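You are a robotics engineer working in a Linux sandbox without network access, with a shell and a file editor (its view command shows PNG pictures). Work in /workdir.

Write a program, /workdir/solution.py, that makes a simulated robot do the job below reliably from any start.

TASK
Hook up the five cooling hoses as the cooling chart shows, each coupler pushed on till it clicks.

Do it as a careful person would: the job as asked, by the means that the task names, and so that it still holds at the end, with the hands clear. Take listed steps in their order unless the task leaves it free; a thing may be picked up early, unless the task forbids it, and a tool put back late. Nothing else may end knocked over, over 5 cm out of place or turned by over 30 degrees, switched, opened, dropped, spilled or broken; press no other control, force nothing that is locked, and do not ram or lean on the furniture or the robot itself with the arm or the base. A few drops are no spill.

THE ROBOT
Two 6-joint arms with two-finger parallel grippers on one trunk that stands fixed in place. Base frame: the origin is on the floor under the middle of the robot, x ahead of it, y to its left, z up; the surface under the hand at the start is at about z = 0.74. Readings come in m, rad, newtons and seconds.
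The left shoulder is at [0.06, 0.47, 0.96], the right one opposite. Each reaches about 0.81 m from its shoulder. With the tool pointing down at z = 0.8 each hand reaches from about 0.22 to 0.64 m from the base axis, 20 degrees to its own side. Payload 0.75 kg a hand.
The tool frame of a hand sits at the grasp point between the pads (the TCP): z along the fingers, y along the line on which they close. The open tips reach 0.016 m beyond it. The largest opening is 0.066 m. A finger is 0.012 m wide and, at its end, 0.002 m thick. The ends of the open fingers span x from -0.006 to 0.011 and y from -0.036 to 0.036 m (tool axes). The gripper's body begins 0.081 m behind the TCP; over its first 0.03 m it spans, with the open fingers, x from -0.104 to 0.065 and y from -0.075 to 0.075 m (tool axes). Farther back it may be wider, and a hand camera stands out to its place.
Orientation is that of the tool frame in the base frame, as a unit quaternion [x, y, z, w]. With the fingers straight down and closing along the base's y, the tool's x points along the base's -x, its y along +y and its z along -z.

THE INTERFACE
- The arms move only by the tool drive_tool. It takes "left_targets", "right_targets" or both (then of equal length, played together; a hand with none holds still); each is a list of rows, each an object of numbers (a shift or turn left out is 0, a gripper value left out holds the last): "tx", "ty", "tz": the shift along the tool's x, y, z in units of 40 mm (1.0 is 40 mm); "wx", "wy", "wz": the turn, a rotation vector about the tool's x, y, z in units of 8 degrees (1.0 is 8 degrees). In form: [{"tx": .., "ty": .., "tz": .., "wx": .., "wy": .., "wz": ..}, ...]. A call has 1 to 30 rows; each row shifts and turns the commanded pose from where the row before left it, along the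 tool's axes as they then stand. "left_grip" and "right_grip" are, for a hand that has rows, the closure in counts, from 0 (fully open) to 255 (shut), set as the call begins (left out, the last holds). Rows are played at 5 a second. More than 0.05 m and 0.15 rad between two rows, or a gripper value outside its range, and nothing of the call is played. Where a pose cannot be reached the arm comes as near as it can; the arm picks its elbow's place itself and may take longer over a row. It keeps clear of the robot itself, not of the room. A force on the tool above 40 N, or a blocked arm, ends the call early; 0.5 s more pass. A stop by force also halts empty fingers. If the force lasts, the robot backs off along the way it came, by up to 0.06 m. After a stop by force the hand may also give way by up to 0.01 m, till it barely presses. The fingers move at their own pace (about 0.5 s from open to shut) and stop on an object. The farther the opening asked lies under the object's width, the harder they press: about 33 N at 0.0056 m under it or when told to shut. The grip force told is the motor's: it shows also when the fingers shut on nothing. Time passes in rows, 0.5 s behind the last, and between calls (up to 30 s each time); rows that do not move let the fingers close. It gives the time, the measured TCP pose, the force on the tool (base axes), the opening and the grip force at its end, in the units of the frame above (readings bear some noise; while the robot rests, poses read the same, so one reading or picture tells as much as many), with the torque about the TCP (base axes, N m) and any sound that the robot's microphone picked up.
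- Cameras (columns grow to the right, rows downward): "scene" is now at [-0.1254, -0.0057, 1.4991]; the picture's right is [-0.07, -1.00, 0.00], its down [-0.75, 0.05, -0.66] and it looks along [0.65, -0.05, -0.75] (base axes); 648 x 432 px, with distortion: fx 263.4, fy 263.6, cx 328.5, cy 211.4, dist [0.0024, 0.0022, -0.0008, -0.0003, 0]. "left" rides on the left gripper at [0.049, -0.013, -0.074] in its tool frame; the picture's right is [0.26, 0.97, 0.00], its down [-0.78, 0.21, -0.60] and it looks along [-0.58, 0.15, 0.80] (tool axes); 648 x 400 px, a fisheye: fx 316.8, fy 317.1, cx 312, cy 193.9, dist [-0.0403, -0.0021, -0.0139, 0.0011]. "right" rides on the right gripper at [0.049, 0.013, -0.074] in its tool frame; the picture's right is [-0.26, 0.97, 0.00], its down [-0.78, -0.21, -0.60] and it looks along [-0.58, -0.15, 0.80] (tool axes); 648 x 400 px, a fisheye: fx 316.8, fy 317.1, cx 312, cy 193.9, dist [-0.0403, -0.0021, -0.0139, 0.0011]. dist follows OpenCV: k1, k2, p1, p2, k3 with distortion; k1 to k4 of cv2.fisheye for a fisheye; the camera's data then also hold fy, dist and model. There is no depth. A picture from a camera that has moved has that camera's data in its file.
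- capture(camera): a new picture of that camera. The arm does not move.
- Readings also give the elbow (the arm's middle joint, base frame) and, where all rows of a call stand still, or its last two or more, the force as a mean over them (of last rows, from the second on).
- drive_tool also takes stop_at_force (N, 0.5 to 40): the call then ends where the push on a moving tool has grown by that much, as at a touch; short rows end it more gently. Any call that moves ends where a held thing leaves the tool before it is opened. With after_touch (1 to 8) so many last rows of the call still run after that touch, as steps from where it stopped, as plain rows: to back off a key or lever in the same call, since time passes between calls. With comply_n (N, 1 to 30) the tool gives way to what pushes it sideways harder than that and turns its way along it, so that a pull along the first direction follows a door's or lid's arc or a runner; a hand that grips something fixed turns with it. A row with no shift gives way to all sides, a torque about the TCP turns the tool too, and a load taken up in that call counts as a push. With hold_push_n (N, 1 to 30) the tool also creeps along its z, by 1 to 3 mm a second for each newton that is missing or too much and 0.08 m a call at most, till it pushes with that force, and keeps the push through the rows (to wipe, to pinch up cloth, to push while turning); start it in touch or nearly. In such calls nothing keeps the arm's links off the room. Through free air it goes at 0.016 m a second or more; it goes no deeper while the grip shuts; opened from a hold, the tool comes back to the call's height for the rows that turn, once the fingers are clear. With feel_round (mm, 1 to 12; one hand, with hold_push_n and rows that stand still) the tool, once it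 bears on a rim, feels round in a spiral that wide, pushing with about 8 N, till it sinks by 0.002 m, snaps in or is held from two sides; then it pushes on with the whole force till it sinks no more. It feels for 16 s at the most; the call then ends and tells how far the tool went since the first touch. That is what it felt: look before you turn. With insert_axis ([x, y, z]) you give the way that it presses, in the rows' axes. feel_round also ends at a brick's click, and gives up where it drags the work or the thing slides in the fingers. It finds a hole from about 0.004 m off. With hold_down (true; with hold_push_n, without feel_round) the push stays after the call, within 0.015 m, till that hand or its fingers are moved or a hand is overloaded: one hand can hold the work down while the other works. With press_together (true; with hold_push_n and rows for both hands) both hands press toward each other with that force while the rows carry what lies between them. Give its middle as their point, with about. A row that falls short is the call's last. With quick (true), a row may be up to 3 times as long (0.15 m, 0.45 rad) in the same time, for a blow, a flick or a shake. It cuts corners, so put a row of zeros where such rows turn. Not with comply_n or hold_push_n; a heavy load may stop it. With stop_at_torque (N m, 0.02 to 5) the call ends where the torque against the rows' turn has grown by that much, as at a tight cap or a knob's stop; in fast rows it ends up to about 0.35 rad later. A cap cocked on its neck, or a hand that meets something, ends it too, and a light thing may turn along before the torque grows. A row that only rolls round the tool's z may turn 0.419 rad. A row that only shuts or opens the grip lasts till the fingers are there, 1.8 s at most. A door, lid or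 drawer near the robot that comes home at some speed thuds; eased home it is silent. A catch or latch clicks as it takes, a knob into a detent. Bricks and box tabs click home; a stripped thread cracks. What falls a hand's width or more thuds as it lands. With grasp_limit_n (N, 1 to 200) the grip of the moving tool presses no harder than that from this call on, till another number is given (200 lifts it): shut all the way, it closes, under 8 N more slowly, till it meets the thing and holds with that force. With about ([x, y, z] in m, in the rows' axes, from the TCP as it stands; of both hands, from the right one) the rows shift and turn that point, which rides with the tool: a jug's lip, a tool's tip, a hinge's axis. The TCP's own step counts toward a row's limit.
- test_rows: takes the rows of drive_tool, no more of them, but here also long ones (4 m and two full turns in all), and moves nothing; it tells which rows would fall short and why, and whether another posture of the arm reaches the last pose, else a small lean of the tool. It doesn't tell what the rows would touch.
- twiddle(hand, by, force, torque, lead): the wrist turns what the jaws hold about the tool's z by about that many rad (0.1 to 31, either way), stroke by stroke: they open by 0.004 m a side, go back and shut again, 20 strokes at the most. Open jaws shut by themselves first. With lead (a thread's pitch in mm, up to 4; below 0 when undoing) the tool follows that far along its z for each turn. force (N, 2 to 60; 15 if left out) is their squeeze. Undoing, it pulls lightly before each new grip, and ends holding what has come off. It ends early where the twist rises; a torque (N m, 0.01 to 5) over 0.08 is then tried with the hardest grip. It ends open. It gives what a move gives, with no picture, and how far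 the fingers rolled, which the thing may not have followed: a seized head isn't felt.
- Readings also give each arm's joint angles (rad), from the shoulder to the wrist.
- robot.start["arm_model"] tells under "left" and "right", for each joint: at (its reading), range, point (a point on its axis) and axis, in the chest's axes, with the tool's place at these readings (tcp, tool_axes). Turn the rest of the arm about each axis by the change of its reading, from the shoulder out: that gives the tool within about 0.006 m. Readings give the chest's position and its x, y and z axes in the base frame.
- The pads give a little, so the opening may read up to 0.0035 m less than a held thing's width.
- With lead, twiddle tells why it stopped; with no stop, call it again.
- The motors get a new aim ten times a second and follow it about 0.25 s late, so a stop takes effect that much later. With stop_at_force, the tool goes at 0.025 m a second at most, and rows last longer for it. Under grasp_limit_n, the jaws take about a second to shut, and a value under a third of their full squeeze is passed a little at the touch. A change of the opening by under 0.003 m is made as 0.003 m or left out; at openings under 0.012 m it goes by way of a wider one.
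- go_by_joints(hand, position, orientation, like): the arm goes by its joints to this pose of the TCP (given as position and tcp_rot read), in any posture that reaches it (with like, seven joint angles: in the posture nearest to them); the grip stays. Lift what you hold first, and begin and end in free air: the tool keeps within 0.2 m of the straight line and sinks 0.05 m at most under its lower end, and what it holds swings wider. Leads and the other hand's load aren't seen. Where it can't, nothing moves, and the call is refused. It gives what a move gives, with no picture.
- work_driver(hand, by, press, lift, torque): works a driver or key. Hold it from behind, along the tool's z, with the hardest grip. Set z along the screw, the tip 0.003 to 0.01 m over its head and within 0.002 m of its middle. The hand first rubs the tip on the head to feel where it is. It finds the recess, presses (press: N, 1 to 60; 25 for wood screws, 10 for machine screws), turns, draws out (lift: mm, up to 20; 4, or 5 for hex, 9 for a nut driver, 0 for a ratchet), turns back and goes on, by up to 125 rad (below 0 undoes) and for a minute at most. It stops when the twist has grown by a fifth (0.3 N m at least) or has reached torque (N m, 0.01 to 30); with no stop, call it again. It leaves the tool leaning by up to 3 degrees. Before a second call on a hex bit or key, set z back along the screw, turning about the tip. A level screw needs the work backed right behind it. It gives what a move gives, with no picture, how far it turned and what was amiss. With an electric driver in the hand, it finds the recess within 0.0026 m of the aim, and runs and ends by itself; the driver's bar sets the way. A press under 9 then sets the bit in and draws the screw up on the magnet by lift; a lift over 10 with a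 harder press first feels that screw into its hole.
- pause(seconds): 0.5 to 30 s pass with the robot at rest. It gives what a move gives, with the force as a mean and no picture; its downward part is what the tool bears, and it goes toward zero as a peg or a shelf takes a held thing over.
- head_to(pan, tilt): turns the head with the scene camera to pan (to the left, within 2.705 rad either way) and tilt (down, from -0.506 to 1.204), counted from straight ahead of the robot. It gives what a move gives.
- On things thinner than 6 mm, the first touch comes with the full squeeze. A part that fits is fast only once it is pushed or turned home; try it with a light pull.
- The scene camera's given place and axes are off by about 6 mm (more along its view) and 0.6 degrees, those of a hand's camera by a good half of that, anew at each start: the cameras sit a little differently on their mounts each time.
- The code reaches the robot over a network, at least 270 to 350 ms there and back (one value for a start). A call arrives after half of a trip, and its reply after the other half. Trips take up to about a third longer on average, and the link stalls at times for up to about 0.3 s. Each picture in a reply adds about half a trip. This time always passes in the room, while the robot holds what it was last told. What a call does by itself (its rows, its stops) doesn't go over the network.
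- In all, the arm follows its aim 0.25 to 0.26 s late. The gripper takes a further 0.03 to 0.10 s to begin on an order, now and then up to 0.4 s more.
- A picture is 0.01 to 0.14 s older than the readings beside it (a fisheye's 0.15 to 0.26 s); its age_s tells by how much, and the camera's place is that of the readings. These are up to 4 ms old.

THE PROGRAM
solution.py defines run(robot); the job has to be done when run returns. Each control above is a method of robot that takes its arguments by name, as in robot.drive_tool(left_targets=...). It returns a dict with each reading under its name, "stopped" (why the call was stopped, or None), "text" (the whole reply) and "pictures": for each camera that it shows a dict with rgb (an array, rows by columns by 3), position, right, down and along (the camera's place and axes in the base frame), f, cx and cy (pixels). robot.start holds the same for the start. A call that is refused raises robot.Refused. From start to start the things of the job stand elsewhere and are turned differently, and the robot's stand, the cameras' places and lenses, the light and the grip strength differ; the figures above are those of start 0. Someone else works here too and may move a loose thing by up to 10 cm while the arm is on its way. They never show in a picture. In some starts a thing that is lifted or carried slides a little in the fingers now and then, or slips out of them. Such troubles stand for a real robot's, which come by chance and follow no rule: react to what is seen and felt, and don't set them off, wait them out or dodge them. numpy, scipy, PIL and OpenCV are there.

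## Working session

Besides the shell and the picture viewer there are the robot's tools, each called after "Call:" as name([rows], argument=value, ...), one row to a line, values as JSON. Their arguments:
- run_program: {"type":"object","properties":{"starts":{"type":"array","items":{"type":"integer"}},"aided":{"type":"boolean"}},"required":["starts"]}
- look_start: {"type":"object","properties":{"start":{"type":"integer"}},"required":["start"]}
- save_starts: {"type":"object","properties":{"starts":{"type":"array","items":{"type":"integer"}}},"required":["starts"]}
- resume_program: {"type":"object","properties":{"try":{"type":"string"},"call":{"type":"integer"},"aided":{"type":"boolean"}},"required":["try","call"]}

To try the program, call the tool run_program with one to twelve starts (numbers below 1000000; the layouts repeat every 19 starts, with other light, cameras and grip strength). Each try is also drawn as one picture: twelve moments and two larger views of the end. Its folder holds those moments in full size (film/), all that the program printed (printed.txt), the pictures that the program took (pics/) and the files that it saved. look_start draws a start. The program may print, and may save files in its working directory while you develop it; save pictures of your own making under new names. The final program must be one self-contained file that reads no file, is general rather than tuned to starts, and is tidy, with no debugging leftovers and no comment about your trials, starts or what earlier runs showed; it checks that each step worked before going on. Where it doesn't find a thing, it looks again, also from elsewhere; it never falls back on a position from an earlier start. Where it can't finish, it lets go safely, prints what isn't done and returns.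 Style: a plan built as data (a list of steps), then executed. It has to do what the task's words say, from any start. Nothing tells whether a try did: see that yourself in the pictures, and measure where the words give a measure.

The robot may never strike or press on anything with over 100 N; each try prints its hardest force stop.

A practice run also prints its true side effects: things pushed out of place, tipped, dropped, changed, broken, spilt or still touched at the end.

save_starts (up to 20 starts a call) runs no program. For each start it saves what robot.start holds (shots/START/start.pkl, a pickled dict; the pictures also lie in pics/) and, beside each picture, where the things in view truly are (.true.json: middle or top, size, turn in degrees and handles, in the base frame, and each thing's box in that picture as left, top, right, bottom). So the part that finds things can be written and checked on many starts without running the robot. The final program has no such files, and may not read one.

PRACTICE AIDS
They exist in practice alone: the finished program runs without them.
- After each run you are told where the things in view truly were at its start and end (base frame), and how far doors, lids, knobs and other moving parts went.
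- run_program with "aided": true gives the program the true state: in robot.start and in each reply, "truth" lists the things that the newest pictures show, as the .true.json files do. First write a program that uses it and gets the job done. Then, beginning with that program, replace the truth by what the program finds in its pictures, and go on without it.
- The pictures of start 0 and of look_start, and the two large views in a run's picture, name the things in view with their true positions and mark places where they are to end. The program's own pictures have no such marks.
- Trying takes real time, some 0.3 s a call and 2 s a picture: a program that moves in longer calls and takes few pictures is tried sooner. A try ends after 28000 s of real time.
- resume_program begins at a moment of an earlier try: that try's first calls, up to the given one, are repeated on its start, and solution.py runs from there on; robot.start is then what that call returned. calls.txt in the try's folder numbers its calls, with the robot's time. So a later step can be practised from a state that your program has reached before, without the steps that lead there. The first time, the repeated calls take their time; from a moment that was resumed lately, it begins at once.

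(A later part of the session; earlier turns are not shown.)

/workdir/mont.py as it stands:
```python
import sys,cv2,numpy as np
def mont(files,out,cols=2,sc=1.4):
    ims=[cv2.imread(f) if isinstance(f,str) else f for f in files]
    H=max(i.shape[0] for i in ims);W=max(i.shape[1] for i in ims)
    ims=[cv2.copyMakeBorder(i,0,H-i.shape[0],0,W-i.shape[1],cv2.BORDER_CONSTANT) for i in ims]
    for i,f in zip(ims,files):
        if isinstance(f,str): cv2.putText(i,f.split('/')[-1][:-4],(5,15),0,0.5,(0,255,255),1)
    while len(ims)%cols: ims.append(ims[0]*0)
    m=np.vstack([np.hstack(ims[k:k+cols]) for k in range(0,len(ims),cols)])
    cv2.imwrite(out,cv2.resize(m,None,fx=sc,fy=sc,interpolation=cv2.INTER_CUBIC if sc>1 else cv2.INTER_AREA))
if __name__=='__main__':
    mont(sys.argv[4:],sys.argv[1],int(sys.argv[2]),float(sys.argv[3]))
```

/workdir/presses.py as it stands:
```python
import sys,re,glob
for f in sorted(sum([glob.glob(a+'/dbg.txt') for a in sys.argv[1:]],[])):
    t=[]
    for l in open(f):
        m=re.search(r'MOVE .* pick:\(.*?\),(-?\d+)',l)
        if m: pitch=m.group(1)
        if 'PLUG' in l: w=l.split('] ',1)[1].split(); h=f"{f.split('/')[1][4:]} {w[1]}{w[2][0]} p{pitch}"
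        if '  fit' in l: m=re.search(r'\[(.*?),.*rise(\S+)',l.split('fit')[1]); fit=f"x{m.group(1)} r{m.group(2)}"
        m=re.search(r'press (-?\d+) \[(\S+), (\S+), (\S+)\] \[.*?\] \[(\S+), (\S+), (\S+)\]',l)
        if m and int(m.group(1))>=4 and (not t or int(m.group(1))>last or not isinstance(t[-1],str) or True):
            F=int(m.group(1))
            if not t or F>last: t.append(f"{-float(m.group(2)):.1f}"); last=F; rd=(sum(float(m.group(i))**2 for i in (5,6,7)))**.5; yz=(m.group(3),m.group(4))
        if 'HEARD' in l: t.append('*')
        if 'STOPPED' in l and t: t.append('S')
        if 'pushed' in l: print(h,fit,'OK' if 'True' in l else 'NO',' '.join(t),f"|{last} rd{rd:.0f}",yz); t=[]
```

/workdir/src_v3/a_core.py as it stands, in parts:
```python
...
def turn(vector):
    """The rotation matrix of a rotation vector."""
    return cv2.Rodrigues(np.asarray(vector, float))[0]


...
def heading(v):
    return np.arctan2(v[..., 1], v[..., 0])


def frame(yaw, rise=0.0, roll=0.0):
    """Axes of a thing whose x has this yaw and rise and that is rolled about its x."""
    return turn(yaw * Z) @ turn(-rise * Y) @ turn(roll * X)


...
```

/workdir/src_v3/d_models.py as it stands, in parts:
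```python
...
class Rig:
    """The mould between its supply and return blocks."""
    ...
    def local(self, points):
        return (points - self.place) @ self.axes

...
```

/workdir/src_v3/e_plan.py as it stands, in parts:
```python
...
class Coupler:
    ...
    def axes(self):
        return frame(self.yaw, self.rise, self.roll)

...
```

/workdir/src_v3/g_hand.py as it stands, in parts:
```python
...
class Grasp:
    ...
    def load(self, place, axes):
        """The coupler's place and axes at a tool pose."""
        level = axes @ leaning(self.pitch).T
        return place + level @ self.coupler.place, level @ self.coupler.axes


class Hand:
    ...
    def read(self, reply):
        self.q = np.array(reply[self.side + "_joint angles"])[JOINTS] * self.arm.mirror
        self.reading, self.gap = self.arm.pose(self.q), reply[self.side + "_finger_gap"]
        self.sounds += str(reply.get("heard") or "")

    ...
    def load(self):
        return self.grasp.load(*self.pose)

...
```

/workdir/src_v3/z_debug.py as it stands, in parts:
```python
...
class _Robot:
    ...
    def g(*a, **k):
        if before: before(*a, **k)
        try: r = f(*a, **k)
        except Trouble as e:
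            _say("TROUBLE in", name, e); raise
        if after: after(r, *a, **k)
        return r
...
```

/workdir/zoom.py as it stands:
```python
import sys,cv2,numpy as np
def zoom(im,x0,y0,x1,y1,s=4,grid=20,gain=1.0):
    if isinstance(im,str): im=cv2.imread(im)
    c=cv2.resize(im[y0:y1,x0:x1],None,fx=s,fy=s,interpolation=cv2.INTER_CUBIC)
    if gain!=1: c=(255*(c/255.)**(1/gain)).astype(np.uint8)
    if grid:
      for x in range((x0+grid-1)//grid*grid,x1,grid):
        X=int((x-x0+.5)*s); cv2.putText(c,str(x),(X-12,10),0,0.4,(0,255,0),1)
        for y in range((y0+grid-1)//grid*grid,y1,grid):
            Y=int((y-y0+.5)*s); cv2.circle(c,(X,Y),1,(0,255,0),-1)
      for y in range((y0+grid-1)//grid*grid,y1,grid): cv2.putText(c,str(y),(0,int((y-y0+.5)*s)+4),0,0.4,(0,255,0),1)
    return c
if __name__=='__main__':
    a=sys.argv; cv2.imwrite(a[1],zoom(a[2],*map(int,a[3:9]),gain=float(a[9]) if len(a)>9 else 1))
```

```bash
cd /workdir && python3 presses.py runs/023_start* | cut -c1-150 | awk '{print}' | grep -vE "OK( [0-9.]+){3,8} \* [0-9.]+ \|" | head -80; echo; python3 presses.py runs/023_start{3,6} | cut -c1-150
```

```text
start0 5l p20 x20.2 r-1.0 OK 38.8 38.0 35.3 33.8 33.2 32.5 30.7 S * 27.5 |22 rd0 ('0.4', '1.0')
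start0 3l p15 x16.2 r-5.4 NO 40.1 39.6 39.7 |9 rd29 ('-0.4', '0.1')
start0 3l p15 x16.6 r-8.3 OK 37.9 36.9 34.8 33.3 32.7 32.2 31.3 31.5 * |22 rd38 ('-0.7', '-0.1')
start0 4l p15 x18.4 r-1.8 OK 38.9 36.7 34.3 33.5 32.5 32.0 31.7 31.7 S * |22 rd36 ('-1.5', '1.1')
start1 5r p15 x18.8 r-1.5 OK 38.0 37.0 34.0 33.5 32.5 31.2 28.5 S * 25.8 |22 rd9 ('-0.4', '1.6')
start1 2l p20 x21.4 r-0.4 OK * * |22 rd9 ('-0.4', '1.6')
start1 Bl p20 x19.4 r-0.4 OK 37.4 37.8 37.5 30.2 29.3 28.7 27.7 27.2 * |22 rd38 ('0.1', '0.0')
start1 1l p20 x16.6 r-2.7 OK 35.1 33.2 31.9 31.8 30.8 30.1 29.7 28.3 * |22 rd38 ('-0.7', '-0.4')
start10 2l p20 x19.2 r-0.9 OK 37.9 34.9 32.4 31.8 30.8 30.1 30.4 S 30.3 * |22 rd3 ('-1.0', '1.3')
start10 5l p20 x19.0 r0.9 OK 35.2 33.4 32.1 31.1 30.0 30.2 S * 26.6 |20 rd1 ('-0.4', '-1.2')
start10 3l p20 x17.5 r-0.6 OK 39.2 38.7 35.2 34.5 34.1 33.1 32.5 32.3 * |22 rd20 ('-0.3', '-0.2')
start10 4r p20 x18.0 r-0.9 NO * * 37.0 36.8 S S |22 rd39 ('4.8', '-0.4')
start10 4r p20 x16.8 r-3.3 NO 40.9 40.5 40.3 |9 rd20 ('2.6', '-0.8')
start10 4r p20 x16.8 r-3.6 NO 41.4 41.0 41.2 |9 rd13 ('1.9', '-1.1')
start10 4r p20 x16.7 r-3.7 NO 41.2 41.1 40.6 |9 rd19 ('1.1', '-0.0')
start10 4r p20 x16.7 r-3.3 NO 40.7 40.6 40.3 |9 rd9 ('3.0', '-2.1')
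start10 4r p20 x16.3 r-3.1 NO 41.3 40.9 41.5 |9 rd18 ('1.7', '0.9')
start12 6r p20 x22.0 r4.4 OK 39.3 38.7 38.7 38.8 31.0 29.3 28.2 S 28.2 * |22 rd5 ('0.3', '1.8')
start12 Cr p20 x20.4 r2.7 OK 36.0 35.0 32.4 31.2 31.3 30.3 28.3 28.1 * |22 rd36 ('-0.7', '0.0')
start12 5r p20 x21.9 r2.1 NO 38.0 37.9 37.6 37.6 37.0 35.2 33.8 S 33.9 S |22 rd2 ('-1.2', '2.5')
start12 5r p20 x19.9 r-1.4 NO 36.3 36.4 36.6 36.6 36.4 36.4 36.2 35.5 S |22 rd33 ('-1.5', '-0.4')
start12 5r p20 x19.3 r-2.8 NO 38.0 38.5 37.5 37.5 37.5 37.5 38.0 37.5 37.3 S |23 rd36 ('-0.0', '-2.4')
start12 5r p20 x18.5 r-0.7 OK 38.3 38.0 37.7 37.7 38.0 38.0 37.7 37.7 * |22 rd34 ('-0.2', '0.3')
start12 Dr p20 x21.3 r1.9 OK 37.5 37.2 36.9 36.4 29.4 28.5 27.3 26.9 S * |22 rd39 ('-0.2', '0.9')
start12 4r p20 x17.8 r-2.4 NO 38.7 39.5 39.3 |9 rd17 ('-0.3', '0.1')
start12 4r p20 x17.6 r-4.7 NO 39.6 39.8 39.8 |9 rd17 ('-1.0', '-0.0')
start12 4r p20 x17.4 r-5.8 NO 40.6 40.6 40.8 |9 rd11 ('0.5', '-1.5')
start13 6r p20 x17.2 r-4.5 NO 36.4 36.2 36.2 35.6 35.8 S 36.4 |18 rd9 ('1.5', '0.6')
start13 6r p20 x16.5 r-5.4 NO 37.0 36.6 36.7 37.3 36.8 S 36.8 |18 rd9 ('-0.3', '-1.1')
start13 6r p20 x16.4 r-4.7 NO 36.9 36.6 36.7 36.2 36.3 S 37.0 |18 rd10 ('0.8', '-1.0')
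start13 6r p20 x18.4 r-0.0 NO 35.9 35.5 36.4 35.7 35.9 35.8 S 36.2 35.8 34.8 29.5 S S |25 rd20 ('-0.0', '1.5')
start13 6r p20 x17.3 r-1.5 NO 36.5 36.6 36.2 36.7 36.3 35.9 36.2 S 37.0 S |22 rd5 ('1.1', '-0.1')
start13 6r p20 x17.0 r-0.0 NO 37.8 38.0 37.4 37.3 37.9 S 38.6 |18 rd10 ('1.7', '-1.6')
start13 6r p20 x16.4 r1.7 NO 37.7 37.4 37.4 37.7 37.0 S 38.3 S |18 rd5 ('1.1', '-2.0')
start13 6r p20 x16.8 r0.3 NO 37.3 37.3 37.5 37.1 36.8 36.9 37.2 37.2 37.0 37.2 |25 rd37 ('3.0', '-1.3')
start13 6r p20 x16.0 r2.0 NO 38.1 38.1 38.1 38.2 38.1 38.3 38.3 37.8 S |22 rd36 ('2.4', '-0.9')
start13 6r p20 x17.8 r-1.6 NO 36.9 36.8 36.7 36.5 35.9 36.6 36.1 35.9 S S |22 rd29 ('0.9', '-0.3')
start13 6r p20 x16.7 r-5.7 OK 36.7 37.2 36.9 36.7 36.7 36.6 36.6 37.3 S * |22 rd37 ('0.7', '-1.2')
start16 6r p20 x17.7 r-5.2 OK 36.4 34.0 31.5 29.7 27.7 26.3 26.4 S 24.6 * |22 rd8 ('0.3', '-1.7')
start2 2l p15 x18.8 r0.3 OK 34.5 32.7 30.6 29.8 29.2 27.6 25.4 S * 21.9 |22 rd7 ('0.6', '-1.9')
start2 3l p20 x19.2 r-1.0 NO 33.0 33.3 32.8 32.5 31.9 S 30.9 |18 rd10 ('-0.3', '-0.3')
start2 3l p20 x18.5 r-5.4 NO 32.2 32.6 32.3 32.3 32.0 31.5 S 31.9 S |20 rd2 ('0.2', '-1.4')
start2 3l p20 x18.9 r-7.5 NO 31.7 31.5 31.1 30.9 30.9 S 31.9 |18 rd2 ('-0.4', '-1.0')
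start2 3l p20 x18.3 r-7.2 NO 32.7 33.2 32.3 33.1 32.7 32.2 32.1 32.0 32.2 S 33.2 |25 rd1 ('-3.5', '-3.7')
start2 3l p20 x18.5 r-3.0 NO 32.6 32.0 32.4 32.3 32.1 31.9 32.1 S 32.6 |22 rd10 ('-1.4', '-1.9')
start2 3l p20 x18.5 r-2.6 NO 31.9 31.8 32.0 32.1 31.9 31.1 32.0 S 32.6 S |22 rd9 ('-0.9', '-1.7')
start2 3l p20 x16.4 r-9.9 NO 33.1 32.7 32.2 32.1 33.0 32.0 32.0 32.8 32.7 S |23 rd27 ('-2.3', '-1.6')
start2 3l p20 x16.2 r-10.0 NO 32.4 32.6 32.2 32.8 32.6 32.2 32.0 S 33.4 S |22 rd9 ('-0.1', '-4.1')
start2 3l p20 x17.9 r-2.1 NO 31.6 31.8 31.4 31.5 31.5 32.3 32.2 31.8 22.3 15.1 S |25 rd10 ('-7.2', '20.0')
start2 3l p20 x17.1 r-2.3 NO 33.4 33.7 33.6 34.1 32.9 33.1 34.1 S 33.8 S |22 rd10 ('-0.3', '-1.5')
start2 3l p20 x16.3 r-4.1 NO 34.5 34.9 34.9 34.2 34.4 S 35.5 |18 rd9 ('-0.4', '-2.1')
start2 3l p20 x15.9 r-4.2 OK 35.1 33.3 31.7 27.4 26.5 24.7 S * 21.3 |20 rd7 ('0.2', '-3.2')
start2 4r p15 x18.7 r-1.3 NO 37.8 37.8 37.4 37.9 36.5 34.2 S 34.1 |20 rd4 ('1.7', '2.1')
start2 4r p15 x17.0 r-2.8 NO 36.3 36.1 35.6 35.9 36.1 35.7 36.5 35.5 S |22 rd28 ('0.1', '0.0')
start2 4r p15 x17.0 r-4.8 NO 36.7 36.7 36.6 36.6 36.6 37.0 S 37.6 |20 rd12 ('-0.1', '0.6')
start2 Dr p20 x17.6 r-0.6 NO 37.0 36.4 36.4 36.5 35.9 36.3 35.8 35.8 36.1 S S |23 rd37 ('0.5', '-0.4')
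start2 Dr p20 x17.4 r-7.0 OK 38.1 37.3 37.5 37.5 37.7 37.1 37.6 37.4 S * |22 rd39 ('-0.0', '-0.9')
start3 3l p20 x19.1 r-0.3 OK 37.3 37.3 36.9 37.6 36.3 35.9 36.1 S 36.7 * |22 rd1 ('-0.8', '0.3')
start3 Bl p20 x20.4 r-0.9 OK 37.5 37.6 37.1 37.4 29.1 28.0 27.2 27.0 * |22 rd39 ('-0.9', '1.3')
start3 1l p20 x15.0 r-3.4 OK 37.8 36.9 34.2 33.1 32.5 31.9 31.5 31.1 * |22 rd30 ('-1.4', '-0.9')
start5 2r p20 x18.3 r-0.8 NO 40.3 41.0 40.6 |9 rd23 ('1.5', '-0.8')
start5 2r p20 x18.5 r0.7 NO 39.5 39.7 39.2 |9 rd20 ('1.2', '-0.1')
start5 2r p20 x18.0 r0.7 NO 41.1 40.2 41.2 |9 rd24 ('3.2', '-1.3')
start5 3l p20 x15.6 r-7.1 NO 36.7 36.7 36.6 36.3 35.8 35.4 34.8 S 35.4 S |22 rd4 ('-2.7', '0.0')
start5 3l p20 x14.7 r-7.5 NO 35.9 35.8 35.4 36.3 35.4 36.4 35.8 35.8 S |22 rd31 ('-3.1', '-0.5')
start5 3l p20 x20.1 r7.0 OK 36.6 36.4 36.1 36.0 36.1 S 36.2 * 26.8 |20 rd33 ('0.3', '0.3')
start6 Dr p20 x18.2 r-2.2 OK * * |20 rd38 ('1.6', '-2.0')
start7 5r p20 x21.3 r1.8 NO 37.7 37.3 37.7 37.5 36.3 35.3 35.2 S 35.1 S |22 rd5 ('-2.3', '1.4')
start7 5r p20 x19.3 r1.2 OK 38.2 38.2 38.1 38.1 38.7 38.5 38.1 S 38.7 * |22 rd6 ('-1.4', '-1.2')
start8 5l p20 x20.2 r-0.1 OK 38.0 36.7 34.7 32.8 32.5 S 29.5 * |18 rd12 ('0.4', '-0.3')
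start8 4r p20 x21.5 r1.7 NO 38.9 38.3 39.0 |9 rd34 ('-0.3', '-0.5')
start8 4r p20 x21.8 r5.3 NO 39.0 38.4 38.3 37.7 30.6 29.0 29.3 S 28.4 S |22 rd1 ('1.1', '1.7')
start8 4r p20 x21.3 r5.4 NO 37.9 37.8 38.0 37.6 38.6 37.9 37.8 37.3 S S |22 rd39 ('0.6', '-0.2')
start8 4r p20 x20.6 r3.9 OK 36.3 34.7 33.3 30.6 29.3 28.6 S 26.9 * |20 rd3 ('0.3', '-0.2')
start8 6r p20 x19.1 r-4.3 NO 38.1 37.8 38.4 38.0 37.6 37.0 S 37.5 S |20 rd4 ('-2.2', '-1.8')
start8 6r p20 x17.8 r-6.5 NO 37.9 38.0 37.8 37.9 37.9 38.2 38.4 37.6 38.1 S S |23 rd28 ('1.6', '-0.8')
start8 6r p20 x17.9 r-12.1 NO 37.8 37.6 37.5 37.2 37.4 36.7 36.7 37.2 S |22 rd35 ('1.8', '-1.3')

start3 Cr p20 x20.4 r0.2 OK 36.6 34.2 30.9 29.0 28.3 27.4 * 24.2 |20 rd23 ('-0.9', '0.3')
start3 6r p20 x19.1 r-0.7 OK 34.8 32.9 31.8 30.7 30.3 28.7 * 24.9 |20 rd31 ('-0.4', '0.4')
start3 5r p15 x17.3 r2.7 OK 36.9 35.4 32.3 31.4 30.1 * 25.9 |18 rd31 ('-1.8', '0.3')
start3 2l p20 x19.3 r-1.3 OK 37.2 36.2 34.2 32.6 32.0 29.4 * 26.1 |20 rd32 ('-0.4', '1.6')
start3 Dr p20 x18.5 r-2.8 OK 36.8 34.7 32.9 32.4 30.8 * 25.8 |18 rd23 ('-1.3', '0.2')
start3 4r p15 x17.0 r1.5 OK 36.1 33.2 32.8 32.0 31.4 * 27.4 |18 rd36 ('-1.5', '-1.2')
start3 Al p15 x18.6 r-1.1 OK 36.7 35.0 32.7 32.1 30.7 * 25.2 |18 rd24 ('0.3', '1.8')
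start3 3l p20 x19.1 r-0.3 OK 37.3 37.3 36.9 37.6 36.3 35.9 36.1 S 36.7 * |22 rd1 ('-0.8', '0.3')
start3 Bl p20 x20.4 r-0.9 OK 37.5 37.6 37.1 37.4 29.1 28.0 27.2 27.0 * |22 rd39 ('-0.9', '1.3')
start3 1l p20 x15.0 r-3.4 OK 37.8 36.9 34.2 33.1 32.5 31.9 31.5 31.1 * |22 rd30 ('-1.4', '-0.9')
start6 Cr p20 x20.5 r-0.2 OK 35.6 33.6 31.8 30.3 29.4 * 26.2 |18 rd23 ('-1.1', '0.0')
start6 6r p20 x19.5 r1.3 OK 35.5 34.3 31.6 31.1 29.7 * 26.1 |18 rd29 ('-1.5', '-0.2')
start6 5r p15 x17.4 r0.0 OK 36.8 36.1 33.6 32.5 31.4 * 26.9 |18 rd30 ('-1.0', '1.5')
start6 2l p20 x21.6 r1.1 OK 34.0 33.6 30.4 29.3 29.0 26.7 * 22.8 |20 rd38 ('1.6', '-2.0')
start6 Dr p20 x18.2 r-2.2 OK * * |20 rd38 ('1.6', '-2.0')
start6 Al p20 x19.3 r4.4 OK 36.7 34.6 32.2 31.3 30.1 29.2 * 25.3 |20 rd27 ('2.1', '-1.5')
start6 3l p20 x17.0 r-0.8 OK 37.5 36.0 33.4 32.4 31.4 * 26.6 |18 rd28 ('3.3', '-0.8')
start6 4r p10 x15.4 r-4.7 OK 37.0 35.1 33.8 32.8 32.4 * 28.3 |18 rd33 ('-0.7', '-0.0')
start6 Bl p15 x18.8 r2.0 OK 36.6 35.0 32.5 31.1 30.7 28.7 * 25.1 |20 rd33 ('2.1', '-1.3')
start6 1l p20 x15.6 r-0.5 OK 37.3 35.0 34.4 33.0 32.2 * 28.6 |18 rd27 ('1.1', '-1.2')
```

```bash
cd /workdir && cat > jam.py <<'EOF'
exec(open('dev.py').read())
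import sys,re
LAY=pickle.load(open('lay19.pkl','rb'))
def keep(d):
    f=open(d+'/keep.pkl','rb');R=[]
    while True:
        try: R.append(pickle.load(f))
        except EOFError: return R
rows=[]
for d in sorted(sum([glob.glob(a) for a in sys.argv[1:]],[])):
    s=int(d.split('start')[1]);rp=LAY[s%19][1]
    K=keep(d);C={k['n']:k for k in K if k['name']=='coupler'};G={k['n']:k for k in K if k['name']=='rig'}
    cur=None
    for l in open(d+'/dbg.txt'):
        m=re.search(r'MOVE .* pick:\(.*?\),(-?\d+)',l)
        if m: pitch=m.group(1)
        if 'PLUG' in l: w=l.split('] ',1)[1].split(); port,side=w[1],w[2][0];roll=re.search(r'(-?[0-9.]+) *] lever',l).group(1);dep={};nth=0
        m=re.search(r'press (-?\d+) \[(\S+), (\S+), (\S+)\] \[.*?\] \[(\S+), (\S+), (\S+)\]',l)
        if m: dep.setdefault(int(m.group(1)),[float(x) for x in m.groups()[1:]])
        if 'pushed' in l:
            n=int(l.split(']')[0].split('p')[-1]);c,g=C[n],G[n]
            f=c['found'];A=frame(f['yaw'],f['rise'],f['roll'])
            pc=c['eye'][1].T@(f['place']-c['eye'][0]);Ac=c['eye'][1].T@A
            T=turn(g['x'][3:]);ep=g['place']+g['x'][:3]+T@(g['eye'][0]-g['place']);eA=T@g['eye'][1]
            rig=Rig(*g['rig'][:2]);P=rig.local(ep+eA@pc);ax=(rig.axes.T@eA@Ac)[:,0]
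            t=min((t for t in c['truth'] if 'coupler' in t['name']),key=lambda t:np.linalg.norm(np.array(t['centre'])-rp-P))
            e=(np.array(t['centre'])-rp-P)*1000
            ty=(t['yaw']+90+90)%180-90
            free=dep[9][0]-dep[4][0]>1.9 if 9 in dep else False
            kind='free' if free else 'miss' if dep[4][0]<-38.6 and 12 not in dep else 'JAM '
            print(f"{s:3d} p{n} {port}{side} p{pitch} roll{roll:5s} #{nth} {kind} {'OK' if 'True' in l else 'NO'} err {e[0]:5.1f} {e[1]:5.1f} {e[2]:5.1f} yaw {ty-np.degrees(heading(ax)):5.1f} tilt {90-t['tilt']} bel {np.degrees(np.arcsin(ax[2])):5.1f} heldrise {np.degrees(f['rise']):5.1f} hroll {np.degrees(f['roll']):4.0f} x {f['place'][0]*1000:.1f} z {f['place'][2]*1000:.1f} | at6 {dep[6]}")
            dep={};nth+=1
EOF
python3 jam.py "runs/023_start*" > /tmp/jam.txt; grep -c free /tmp/jam.txt; grep "#0" /tmp/jam.txt | grep -v free; echo; grep free /tmp/jam.txt | head -60
```

```text
107
  0 p52 3l p15 roll-0.   #0 miss NO err  -5.8   3.7   2.8 yaw   0.1 tilt 0 bel   0.1 heldrise  -5.4 hroll    4 x 16.2 z -12.0 | at6 [-39.6, -0.8, 0.5, -15.0, 9.1, 4.5]
  1 p68 Bl p20 roll-0.   #0 JAM  OK err   3.5   8.8   3.2 yaw  -0.1 tilt 0 bel   0.5 heldrise  -0.4 hroll   35 x 19.4 z -12.7 | at6 [-37.8, -0.3, 0.4, -17.1, 6.5, 4.7]
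 10 p72 4r p20 roll0.52  #0 JAM  NO err  -9.2 -10.8   6.9 yaw  -1.0 tilt 1 bel   0.4 heldrise  -0.9 hroll   -3 x 18.0 z -10.1 | at6 [-37.3, 2.7, 1.2, -23.3, -18.8, 4.9]
 12 p39 6r p20 roll0.    #0 JAM  OK err   9.7   8.6   3.2 yaw   0.5 tilt 2 bel   0.1 heldrise   4.4 hroll   67 x 22.0 z -11.5 | at6 [-38.7, -0.0, 0.3, -17.8, -7.2, 4.4]
 12 p57 5r p20 roll0.    #0 JAM  NO err   8.4   7.8   4.6 yaw  -0.3 tilt 1 bel   1.0 heldrise   2.1 hroll   77 x 21.9 z -12.6 | at6 [-37.9, -1.3, 0.0, -13.8, -4.7, 6.0]
 12 p65 Dr p20 roll0.    #0 JAM  OK err   8.5   9.1   3.6 yaw  -0.9 tilt 4 bel  -1.1 heldrise   1.9 hroll   -5 x 21.3 z -12.9 | at6 [-37.2, -0.2, 0.6, -17.8, -2.7, 4.1]
 12 p70 4r p20 roll0.    #0 miss NO err  10.1   8.9   4.2 yaw  -0.9 tilt 2 bel  -0.5 heldrise  -2.4 hroll   -3 x 17.8 z -12.4 | at6 [-39.5, -0.2, 0.1, -19.5, -12.2, 4.0]
 13 p64 6r p20 roll0.17  #0 JAM  NO err  -8.9   4.1   7.4 yaw   0.7 tilt 1 bel   0.2 heldrise  -4.5 hroll   -5 x 17.2 z -12.4 | at6 [-36.2, -0.1, 0.5, -24.3, -17.4, 4.1]
 13 p77 6r p20 roll0.17  #0 JAM  NO err  -9.2   4.3   7.6 yaw   0.9 tilt 1 bel   0.0 heldrise  -0.0 hroll   55 x 18.4 z -10.9 | at6 [-36.7, 0.3, 0.1, -15.3, -7.3, 4.6]
 13 p87 6r p20 roll0.17  #0 JAM  NO err  -8.4   4.1   7.7 yaw   0.6 tilt 4 bel  -2.0 heldrise  -1.6 hroll   -3 x 17.8 z -10.6 | at6 [-36.8, -0.8, -0.5, -20.6, -13.2, 4.7]
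  2 p44 3l p20 roll-0.35 #0 JAM  NO err -22.2 -11.2   6.6 yaw   0.6 tilt 0 bel  -0.3 heldrise  -1.0 hroll   67 x 19.2 z -11.8 | at6 [-33.3, 0.3, -0.9, -8.8, -0.5, 5.0]
  2 p54 3l p20 roll-0.35 #0 JAM  NO err -23.0 -12.0   7.4 yaw   0.4 tilt 0 bel  -0.7 heldrise  -9.9 hroll    7 x 16.4 z -14.2 | at6 [-32.7, 0.0, -1.0, -9.8, 0.9, 2.5]
  2 p67 3l p20 roll-0.35 #0 JAM  NO err -21.7 -11.3   7.9 yaw   0.3 tilt 0 bel   0.0 heldrise  -2.1 hroll    6 x 17.9 z -13.1 | at6 [-33.4, 0.2, -1.9, -10.2, 2.1, 3.3]
  2 p85 4r p15 roll0.17  #0 JAM  NO err -17.2 -11.1   5.8 yaw   1.2 tilt 0 bel   0.6 heldrise  -1.3 hroll   -2 x 18.7 z -11.1 | at6 [-37.8, 0.8, 0.4, -17.9, -9.1, 2.9]
  2 p93 Dr p20 roll0.    #0 JAM  NO err -18.5 -10.7   4.8 yaw  -0.8 tilt 4 bel  -0.0 heldrise  -0.6 hroll  -12 x 17.6 z -14.1 | at6 [-36.4, 0.4, 1.2, -18.7, -3.3, 6.0]
  3 p51 3l p20 roll-0.17 #0 JAM  OK err -13.7   4.0   4.4 yaw  -0.4 tilt 1 bel  -0.2 heldrise  -0.3 hroll    0 x 19.1 z -11.9 | at6 [-37.3, -0.1, 0.1, -15.7, 9.2, 3.0]
  3 p56 Bl p20 roll-0.   #0 JAM  OK err -13.9   4.7   2.3 yaw  -0.4 tilt 0 bel  -0.0 heldrise  -0.9 hroll   -7 x 20.4 z -11.9 | at6 [-37.6, -0.1, 0.3, -14.6, 4.7, 3.2]
  5 p44 2r p20 roll0.35  #0 miss NO err  -4.7  -2.6   5.0 yaw  -0.5 tilt 1 bel  -0.9 heldrise  -0.8 hroll   -9 x 18.3 z -11.0 | at6 [-41.0, 1.4, -1.0, -5.0, 0.8, 3.4]
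  5 p57 3l p20 roll-0.35 #0 JAM  NO err  -8.3  -2.9   5.9 yaw   0.8 tilt -1 bel  -0.3 heldrise  -7.1 hroll    8 x 15.6 z -13.1 | at6 [-36.7, -1.2, -1.3, -10.4, 4.6, 4.2]
  7 p44 5r p20 roll0.    #0 JAM  NO err   2.6   3.7   3.8 yaw  -0.1 tilt 1 bel   0.2 heldrise   1.8 hroll   -2 x 21.3 z -13.0 | at6 [-37.3, -1.8, 0.5, -16.8, -6.6, 6.6]
  8 p55 4r p20 roll0.35  #0 miss NO err -10.7 -11.4   3.1 yaw   0.5 tilt 0 bel   0.7 heldrise   1.7 hroll    0 x 21.5 z -13.3 | at6 [-38.3, -0.9, 0.1, -17.8, -12.1, 3.1]
  8 p73 6r p20 roll0.    #0 JAM  NO err -10.7 -11.8   3.9 yaw   1.2 tilt 2 bel   0.1 heldrise  -4.3 hroll  -17 x 19.1 z -13.6 | at6 [-37.8, -2.0, -0.8, -22.9, -15.7, 3.4]

  0 p11 6r p20 roll0.17  #0 free OK err  -4.5   3.8   0.4 yaw   0.1 tilt 0 bel  -0.4 heldrise   2.9 hroll   -5 x 20.8 z -10.2 | at6 [-36.9, 1.1, -0.3, -15.2, -6.7, 1.2]
  0 p16 Cr p20 roll0.    #0 free OK err  -4.1   3.7   0.5 yaw   1.1 tilt 1 bel   2.0 heldrise   5.4 hroll   40 x 19.9 z -11.2 | at6 [-36.1, 1.6, 1.2, -17.6, -6.5, 3.8]
  0 p24 Bl p20 roll-0.   #0 free OK err  -6.4   3.0   2.0 yaw   0.6 tilt -1 bel   0.5 heldrise  -0.3 hroll   -4 x 19.9 z -12.5 | at6 [-34.8, 1.3, -0.3, -10.5, 2.3, 0.1]
  0 p29 1l p20 roll-0.   #0 free OK err  -5.0   4.2   1.6 yaw  -0.3 tilt 2 bel  -1.1 heldrise   0.8 hroll   42 x 20.3 z -11.9 | at6 [-35.2, 0.4, -0.4, -17.3, 7.2, 1.4]
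  0 p37 2l p20 roll-0.   #0 free OK err  -5.3   4.2   1.9 yaw  -0.2 tilt 1 bel  -0.5 heldrise   1.3 hroll    4 x 20.0 z -11.4 | at6 [-34.1, 0.9, -1.2, -16.4, 7.6, -0.8]
  0 p42 5l p20 roll-0.17 #0 free OK err  -2.3   4.7   0.1 yaw  -0.7 tilt 0 bel  -1.1 heldrise  -1.0 hroll    4 x 20.2 z -9.7 | at6 [-38.0, -1.1, -0.0, -14.2, 9.0, 0.4]
  0 p47 Al p20 roll-0.   #0 free OK err  -5.4   3.7   1.3 yaw   0.2 tilt -1 bel   0.2 heldrise  -2.3 hroll   -0 x 19.0 z -12.7 | at6 [-32.9, 0.7, -0.3, -15.6, 1.5, 2.2]
  0 p53 3l p15 roll-0.   #1 free OK err  -5.2   3.5   2.4 yaw  -0.4 tilt 3 bel  -3.0 heldrise  -8.3 hroll    5 x 16.6 z -13.3 | at6 [-36.9, 0.6, -1.8, -16.8, 10.2, 0.5]
  0 p58 4l p15 roll-0.17 #0 free OK err  -5.0   4.3   2.6 yaw   1.0 tilt 4 bel  -1.7 heldrise  -1.8 hroll    6 x 18.4 z -12.8 | at6 [-36.7, -0.7, 0.1, -13.7, 7.4, -0.7]
  0 p63 Dr p20 roll0.    #0 free OK err  -5.5   3.1   0.7 yaw   2.3 tilt 1 bel  -0.9 heldrise  -7.3 hroll   -1 x 17.4 z -12.7 | at6 [-35.5, 0.9, -0.1, -12.3, -1.4, 3.2]
  1 p10 6r p20 roll0.    #0 free OK err   6.7   9.1   1.6 yaw   0.4 tilt 2 bel  -2.5 heldrise  -0.9 hroll   -2 x 19.6 z -11.4 | at6 [-36.0, 0.1, -0.6, -11.3, -4.2, 2.0]
  1 p15 Cr p20 roll0.    #0 free OK err   5.7   9.1   1.1 yaw   1.0 tilt 2 bel  -2.0 heldrise  -0.6 hroll   -1 x 19.4 z -10.5 | at6 [-35.9, 0.8, -0.1, -14.9, -4.9, 0.5]
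  1 p29 5r p15 roll0.    #0 free OK err   6.8   8.6   1.0 yaw   0.6 tilt -1 bel   0.2 heldrise  -1.5 hroll   64 x 18.8 z -11.7 | at6 [-37.0, 0.5, -1.3, -17.7, -12.5, 1.0]
  1 p40 2l p20 roll-0.   #0 free OK err   4.7   8.8   2.4 yaw  -0.5 tilt 0 bel   0.2 heldrise  -0.4 hroll   -1 x 21.4 z -10.6 | at6 [-33.2, 0.3, 0.8, -13.6, 9.9, 2.0]
  1 p48 Dr p20 roll0.    #0 free OK err   8.0   8.7   0.7 yaw  -0.8 tilt 2 bel   0.1 heldrise   2.0 hroll    0 x 18.3 z -10.8 | at6 [-37.7, 0.6, -0.2, -15.0, -4.9, 2.2]
  1 p53 4r p15 roll0.17  #0 free OK err   7.1   9.1   1.1 yaw   0.4 tilt -1 bel   0.0 heldrise  -6.2 hroll  -21 x 15.7 z -12.3 | at6 [-34.3, 0.2, -1.3, -18.9, -12.8, 2.7]
  1 p58 3l p20 roll-0.   #0 free OK err   5.7   9.1   2.7 yaw  -0.6 tilt 3 bel  -0.7 heldrise   2.8 hroll   61 x 18.5 z -10.6 | at6 [-33.6, -0.2, -0.9, -15.9, 11.7, 2.0]
  1 p63 Al p20 roll-0.   #0 free OK err   5.0   8.9   2.2 yaw  -0.0 tilt 0 bel  -0.2 heldrise   0.9 hroll    9 x 19.9 z -11.7 | at6 [-34.0, 0.2, 0.4, -13.6, 3.8, 2.2]
  1 p73 1l p20 roll-0.   #0 free OK err   6.0   9.8   3.3 yaw  -1.3 tilt 3 bel  -0.4 heldrise  -2.7 hroll   21 x 16.6 z -12.8 | at6 [-33.2, -1.2, -1.4, -14.7, 8.7, 2.2]
 10 p19 2l p20 roll-0.   #0 free OK err  -9.0  -9.3   1.9 yaw  -0.6 tilt 0 bel   0.0 heldrise  -0.9 hroll  -10 x 19.2 z -13.9 | at6 [-34.9, 0.2, -0.2, -14.4, 7.3, -1.5]
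 10 p24 5l p20 roll-0.35 #0 free OK err  -8.8  -8.7   1.7 yaw   0.5 tilt 0 bel   0.4 heldrise   0.9 hroll   72 x 19.0 z -12.0 | at6 [-33.4, 0.4, -1.7, -18.0, 13.5, 2.6]
 10 p29 3l p20 roll-0.   #0 free OK err  -7.2  -9.4   1.4 yaw  -0.1 tilt 3 bel  -1.7 heldrise  -0.6 hroll   12 x 17.5 z -11.9 | at6 [-38.7, -0.1, -1.1, -16.8, 10.8, 0.1]
 10 p34 Al p20 roll-0.   #0 free OK err  -8.7  -9.0   0.6 yaw   0.4 tilt -1 bel  -0.0 heldrise  -2.3 hroll    1 x 19.6 z -13.6 | at6 [-34.9, -0.5, -0.1, -17.4, 2.8, 3.2]
 10 p39 Bl p20 roll-0.   #0 free OK err  -7.6  -9.1   0.7 yaw   0.1 tilt -1 bel   0.2 heldrise   0.4 hroll   -5 x 20.3 z -10.7 | at6 [-34.3, 0.5, -0.7, -17.0, 5.2, 2.9]
 10 p44 1l p20 roll-0.   #0 free OK err  -8.9  -9.8   2.3 yaw  -0.1 tilt 1 bel  -0.5 heldrise  -4.2 hroll   54 x 18.2 z -13.5 | at6 [-35.2, 0.8, -0.8, -9.9, 2.3, -0.6]
 10 p49 Dr p20 roll0.    #0 free OK err  -7.8  -8.4   1.0 yaw   0.2 tilt 1 bel   0.2 heldrise   0.3 hroll   63 x 17.1 z -11.3 | at6 [-34.6, 0.6, -1.1, -15.2, -6.3, 2.8]
 12 p19 Al p20 roll-0.   #0 free OK err  12.0   7.4   0.3 yaw   0.0 tilt 0 bel  -0.2 heldrise   0.6 hroll   -8 x 19.1 z -11.2 | at6 [-36.0, -1.0, -0.2, -13.7, 2.7, 2.4]
 12 p24 3l p20 roll-0.35 #0 free OK err  10.1   8.2   1.7 yaw   0.1 tilt 1 bel  -0.8 heldrise  -0.5 hroll    2 x 19.7 z -12.2 | at6 [-35.2, -0.4, 0.2, -11.7, 6.3, 0.8]
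 12 p29 Bl p20 roll-0.   #0 free OK err  11.8   7.2   1.4 yaw   0.1 tilt 0 bel   0.2 heldrise   0.6 hroll   -2 x 20.2 z -11.2 | at6 [-35.9, 0.9, -2.0, -18.2, 8.1, 1.9]
 12 p34 1l p20 roll-0.   #0 free OK err  12.0   7.5   1.2 yaw  -0.6 tilt -1 bel   0.5 heldrise  -4.1 hroll    5 x 18.7 z -12.1 | at6 [-34.6, -0.5, -0.4, -17.2, 10.1, 2.1]
 12 p47 Cr p20 roll0.    #0 free OK err  11.2   8.1   2.6 yaw  -0.6 tilt 3 bel   0.8 heldrise   2.7 hroll   -4 x 20.4 z -11.6 | at6 [-35.0, 0.2, -0.4, -14.7, -3.0, 2.4]
 12 p52 2r p20 roll0.35  #0 free OK err  10.7   7.5   2.8 yaw  -0.1 tilt 1 bel   0.2 heldrise   4.8 hroll   33 x 21.5 z -12.3 | at6 [-35.0, -0.0, -0.8, -19.9, -12.9, 2.2]
 12 p73 4r p20 roll0.    #3 free OK err   9.8   8.4   2.3 yaw  -0.7 tilt 1 bel   0.6 heldrise  -5.1 hroll   -9 x 18.0 z -13.5 | at6 [-32.0, -0.9, 0.3, -17.4, -11.3, 2.7]
 13 p13 1l p20 roll-0.   #0 free OK err  -6.4   3.0   2.2 yaw  -0.3 tilt 0 bel   0.0 heldrise   0.1 hroll   37 x 21.1 z -10.6 | at6 [-35.3, -0.3, -0.9, -17.4, 5.8, 1.7]
 13 p18 Bl p20 roll-0.   #0 free OK err  -5.2   3.4   0.8 yaw   0.2 tilt 0 bel  -0.3 heldrise  -0.4 hroll   -1 x 20.5 z -12.4 | at6 [-36.0, 0.1, -0.8, -15.3, 1.4, 3.5]
 13 p29 2l p20 roll-0.   #0 free OK err  -5.5   3.3   1.8 yaw  -0.3 tilt 0 bel  -0.0 heldrise  -1.1 hroll   -0 x 19.6 z -12.5 | at6 [-36.1, -0.5, -0.3, -17.0, 6.3, 0.9]
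 13 p34 5l p20 roll-0.17 #0 free OK err  -5.3   3.4   1.6 yaw  -0.3 tilt 0 bel  -0.3 heldrise  -0.8 hroll    0 x 18.9 z -12.3 | at6 [-36.8, -1.6, 0.6, -17.2, 10.9, 1.4]
 13 p39 Al p15 roll-0.   #0 free OK err  -1.4   4.4   0.6 yaw   0.3 tilt 1 bel  -0.6 heldrise   1.4 hroll    4 x 17.4 z -10.8 | at6 [-36.4, -1.5, 0.1, -10.6, -0.3, 1.1]
 13 p44 3l p20 roll-0.   #0 free OK err  -6.0   3.7   1.7 yaw   0.3 tilt 0 bel  -0.3 heldrise  -5.8 hroll    7 x 18.8 z -14.1 | at6 [-36.4, 0.1, -1.9, -14.8, 8.4, 0.6]
 13 p49 4l p15 roll-0.17 #0 free OK err  -4.6   3.6   1.4 yaw   0.3 tilt 0 bel  -0.4 heldrise   2.0 hroll   -1 x 17.0 z -10.3 | at6 [-37.4, -0.5, -0.8, -10.9, 4.2, 0.2]
 13 p54 Dr p20 roll0.    #0 free OK err  -4.8   3.9   1.6 yaw   1.5 tilt 0 bel  -0.2 heldrise  -1.0 hroll   48 x 19.5 z -10.3 | at6 [-33.5, 1.0, -0.7, -14.2, -4.6, 1.4]
 13 p59 Cr p20 roll0.    #0 free OK err  -4.4   3.9   1.3 yaw   1.1 tilt 0 bel  -0.5 heldrise  -0.4 hroll    0 x 19.6 z -9.9 | at6 [-35.8, 0.1, 0.0, -13.9, -7.2, 2.6]
 16 p22 2l p30 roll-0.   #0 free OK err  -0.4   9.2   0.5 yaw  -0.4 tilt -1 bel   0.4 heldrise   3.9 hroll    7 x 21.3 z -10.8 | at6 [-33.9, -0.3, -0.4, -12.9, 5.2, 1.2]
 16 p27 5l p20 roll-0.17 #0 free OK err   0.8   9.1   0.6 yaw  -0.1 tilt -1 bel  -0.6 heldrise  -2.8 hroll    2 x 18.1 z -10.7 | at6 [-35.8, 1.3, -0.2, -17.8, 13.9, 2.8]
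 16 p32 3l p20 roll-0.   #0 free OK err  -0.7   8.6   1.7 yaw  -0.1 tilt 1 bel  -1.0 heldrise   2.2 hroll    4 x 17.8 z -11.6 | at6 [-33.8, 0.9, -0.9, -15.1, 6.7, 1.8]
 16 p37 Al p20 roll-0.   #0 free OK err  -1.3   8.5   1.1 yaw   0.3 tilt 0 bel   0.2 heldrise   0.8 hroll   60 x 19.2 z -11.2 | at6 [-34.3, 0.9, -0.1, -15.9, 0.2, 2.9]
 16 p42 Bl p15 roll-0.   #0 free OK err  -0.0   9.3   0.7 yaw  -0.6 tilt 1 bel  -0.3 heldrise   3.8 hroll    4 x 18.0 z -10.3 | at6 [-34.7, -0.1, 0.5, -18.0, 3.6, 2.3]
 16 p47 1l p20 roll-0.   #0 free OK err  -0.2   8.9   1.0 yaw  -1.4 tilt 1 bel  -0.9 heldrise  -5.0 hroll    5 x 17.8 z -11.6 | at6 [-33.8, 1.2, -0.7, -12.2, 3.0, 1.5]
 16 p52 4l p15 roll-0.17 #0 free OK err  -2.0   8.6   3.1 yaw  -0.3 tilt 2 bel  -0.0 heldrise   3.6 hroll   -3 x 18.1 z -11.5 | at6 [-34.2, -0.3, -0.4, -17.5, 8.6, 1.9]
 16 p57 Dr p20 roll0.    #0 free OK err   0.8   9.8   2.1 yaw  -0.4 tilt 5 bel  -1.9 heldrise   5.7 hroll   -6 x 19.5 z -10.9 | at6 [-34.1, 0.8, -0.4, -10.7, -1.8, 1.3]
 16 p62 Cr p15 roll0.    #0 free OK err   0.4   9.1   2.0 yaw   0.8 tilt 1 bel   0.1 heldrise   2.6 hroll   -3 x 18.0 z -11.0 | at6 [-36.5, 0.0, -0.8, -16.5, -8.0, 1.6]
 16 p67 6r p20 roll0.17  #0 free OK err  -4.2   8.9   4.2 yaw   1.1 tilt 1 bel  -0.3 heldrise  -5.2 hroll   15 x 17.7 z -12.2 | at6 [-34.0, -0.4, -1.4, -14.9, -8.9, 1.0]
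  2 p16 Cr p20 roll0.    #0 free OK err -14.1 -11.4   1.1 yaw  -0.2 tilt 1 bel   0.4 heldrise   2.0 hroll   -3 x 17.7 z -11.2 | at6 [-34.5, 0.2, -0.5, -14.2, -4.7, 2.7]
  2 p21 6r p20 roll0.    #0 free OK err -15.3 -10.4   1.6 yaw  -0.1 tilt 0 bel  -0.1 heldrise   0.5 hroll   -2 x 18.6 z -12.5 | at6 [-34.3, 0.7, -0.5, -15.8, -7.7, 1.3]
  2 p26 5r p15 roll0.    #0 free OK err -13.6 -11.5   0.5 yaw   0.2 tilt -1 bel   0.1 heldrise  -1.6 hroll   -1 x 17.1 z -11.8 | at6 [-37.0, 1.3, -1.0, -15.0, -6.7, 1.9]
  2 p34 2l p15 roll-0.17 #0 free OK err -17.6 -10.3   4.3 yaw   0.1 tilt 3 bel  -2.4 heldrise   0.3 hroll   43 x 18.8 z -12.8 | at6 [-32.7, 0.6, -2.2, -20.1, 12.9, 1.8]
  2 p39 Al p15 roll-0.   #0 free OK err -13.9 -11.8   1.8 yaw  -0.0 tilt 0 bel  -0.3 heldrise   0.4 hroll    3 x 18.1 z -10.9 | at6 [-33.3, 0.9, -0.2, -15.0, 4.3, 1.9]
  2 p70 3l p20 roll-0.35 #3 free OK err -21.0 -11.3   6.5 yaw   0.3 tilt -1 bel  -0.5 heldrise  -4.2 hroll   82 x 15.9 z -12.8 | at6 [-33.3, -0.2, -1.9, -10.5, 4.4, 0.0]
  2 p75 Bl p20 roll-0.   #0 free OK err -15.2 -12.3   3.7 yaw   0.2 tilt 1 bel   0.0 heldrise   0.1 hroll   -2 x 19.3 z -12.7 | at6 [-35.4, 0.8, -1.4, -16.3, 7.1, 0.5]
  2 p80 1l p20 roll-0.   #0 free OK err -13.1 -12.1   0.5 yaw  -0.1 tilt -1 bel   0.2 heldrise  -6.3 hroll   72 x 19.6 z -12.8 | at6 [-36.8, -0.3, -1.3, -17.8, 11.9, 2.4]
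```

```bash
cd /workdir && python3 mont.py v/a.png 2 0.75 runs/023_start2/d044_r.jpg runs/023_start13/d064_r.jpg runs/023_start10/d072_r.jpg runs/023_start7/d044_r.jpg
```

```text
(no output)
```

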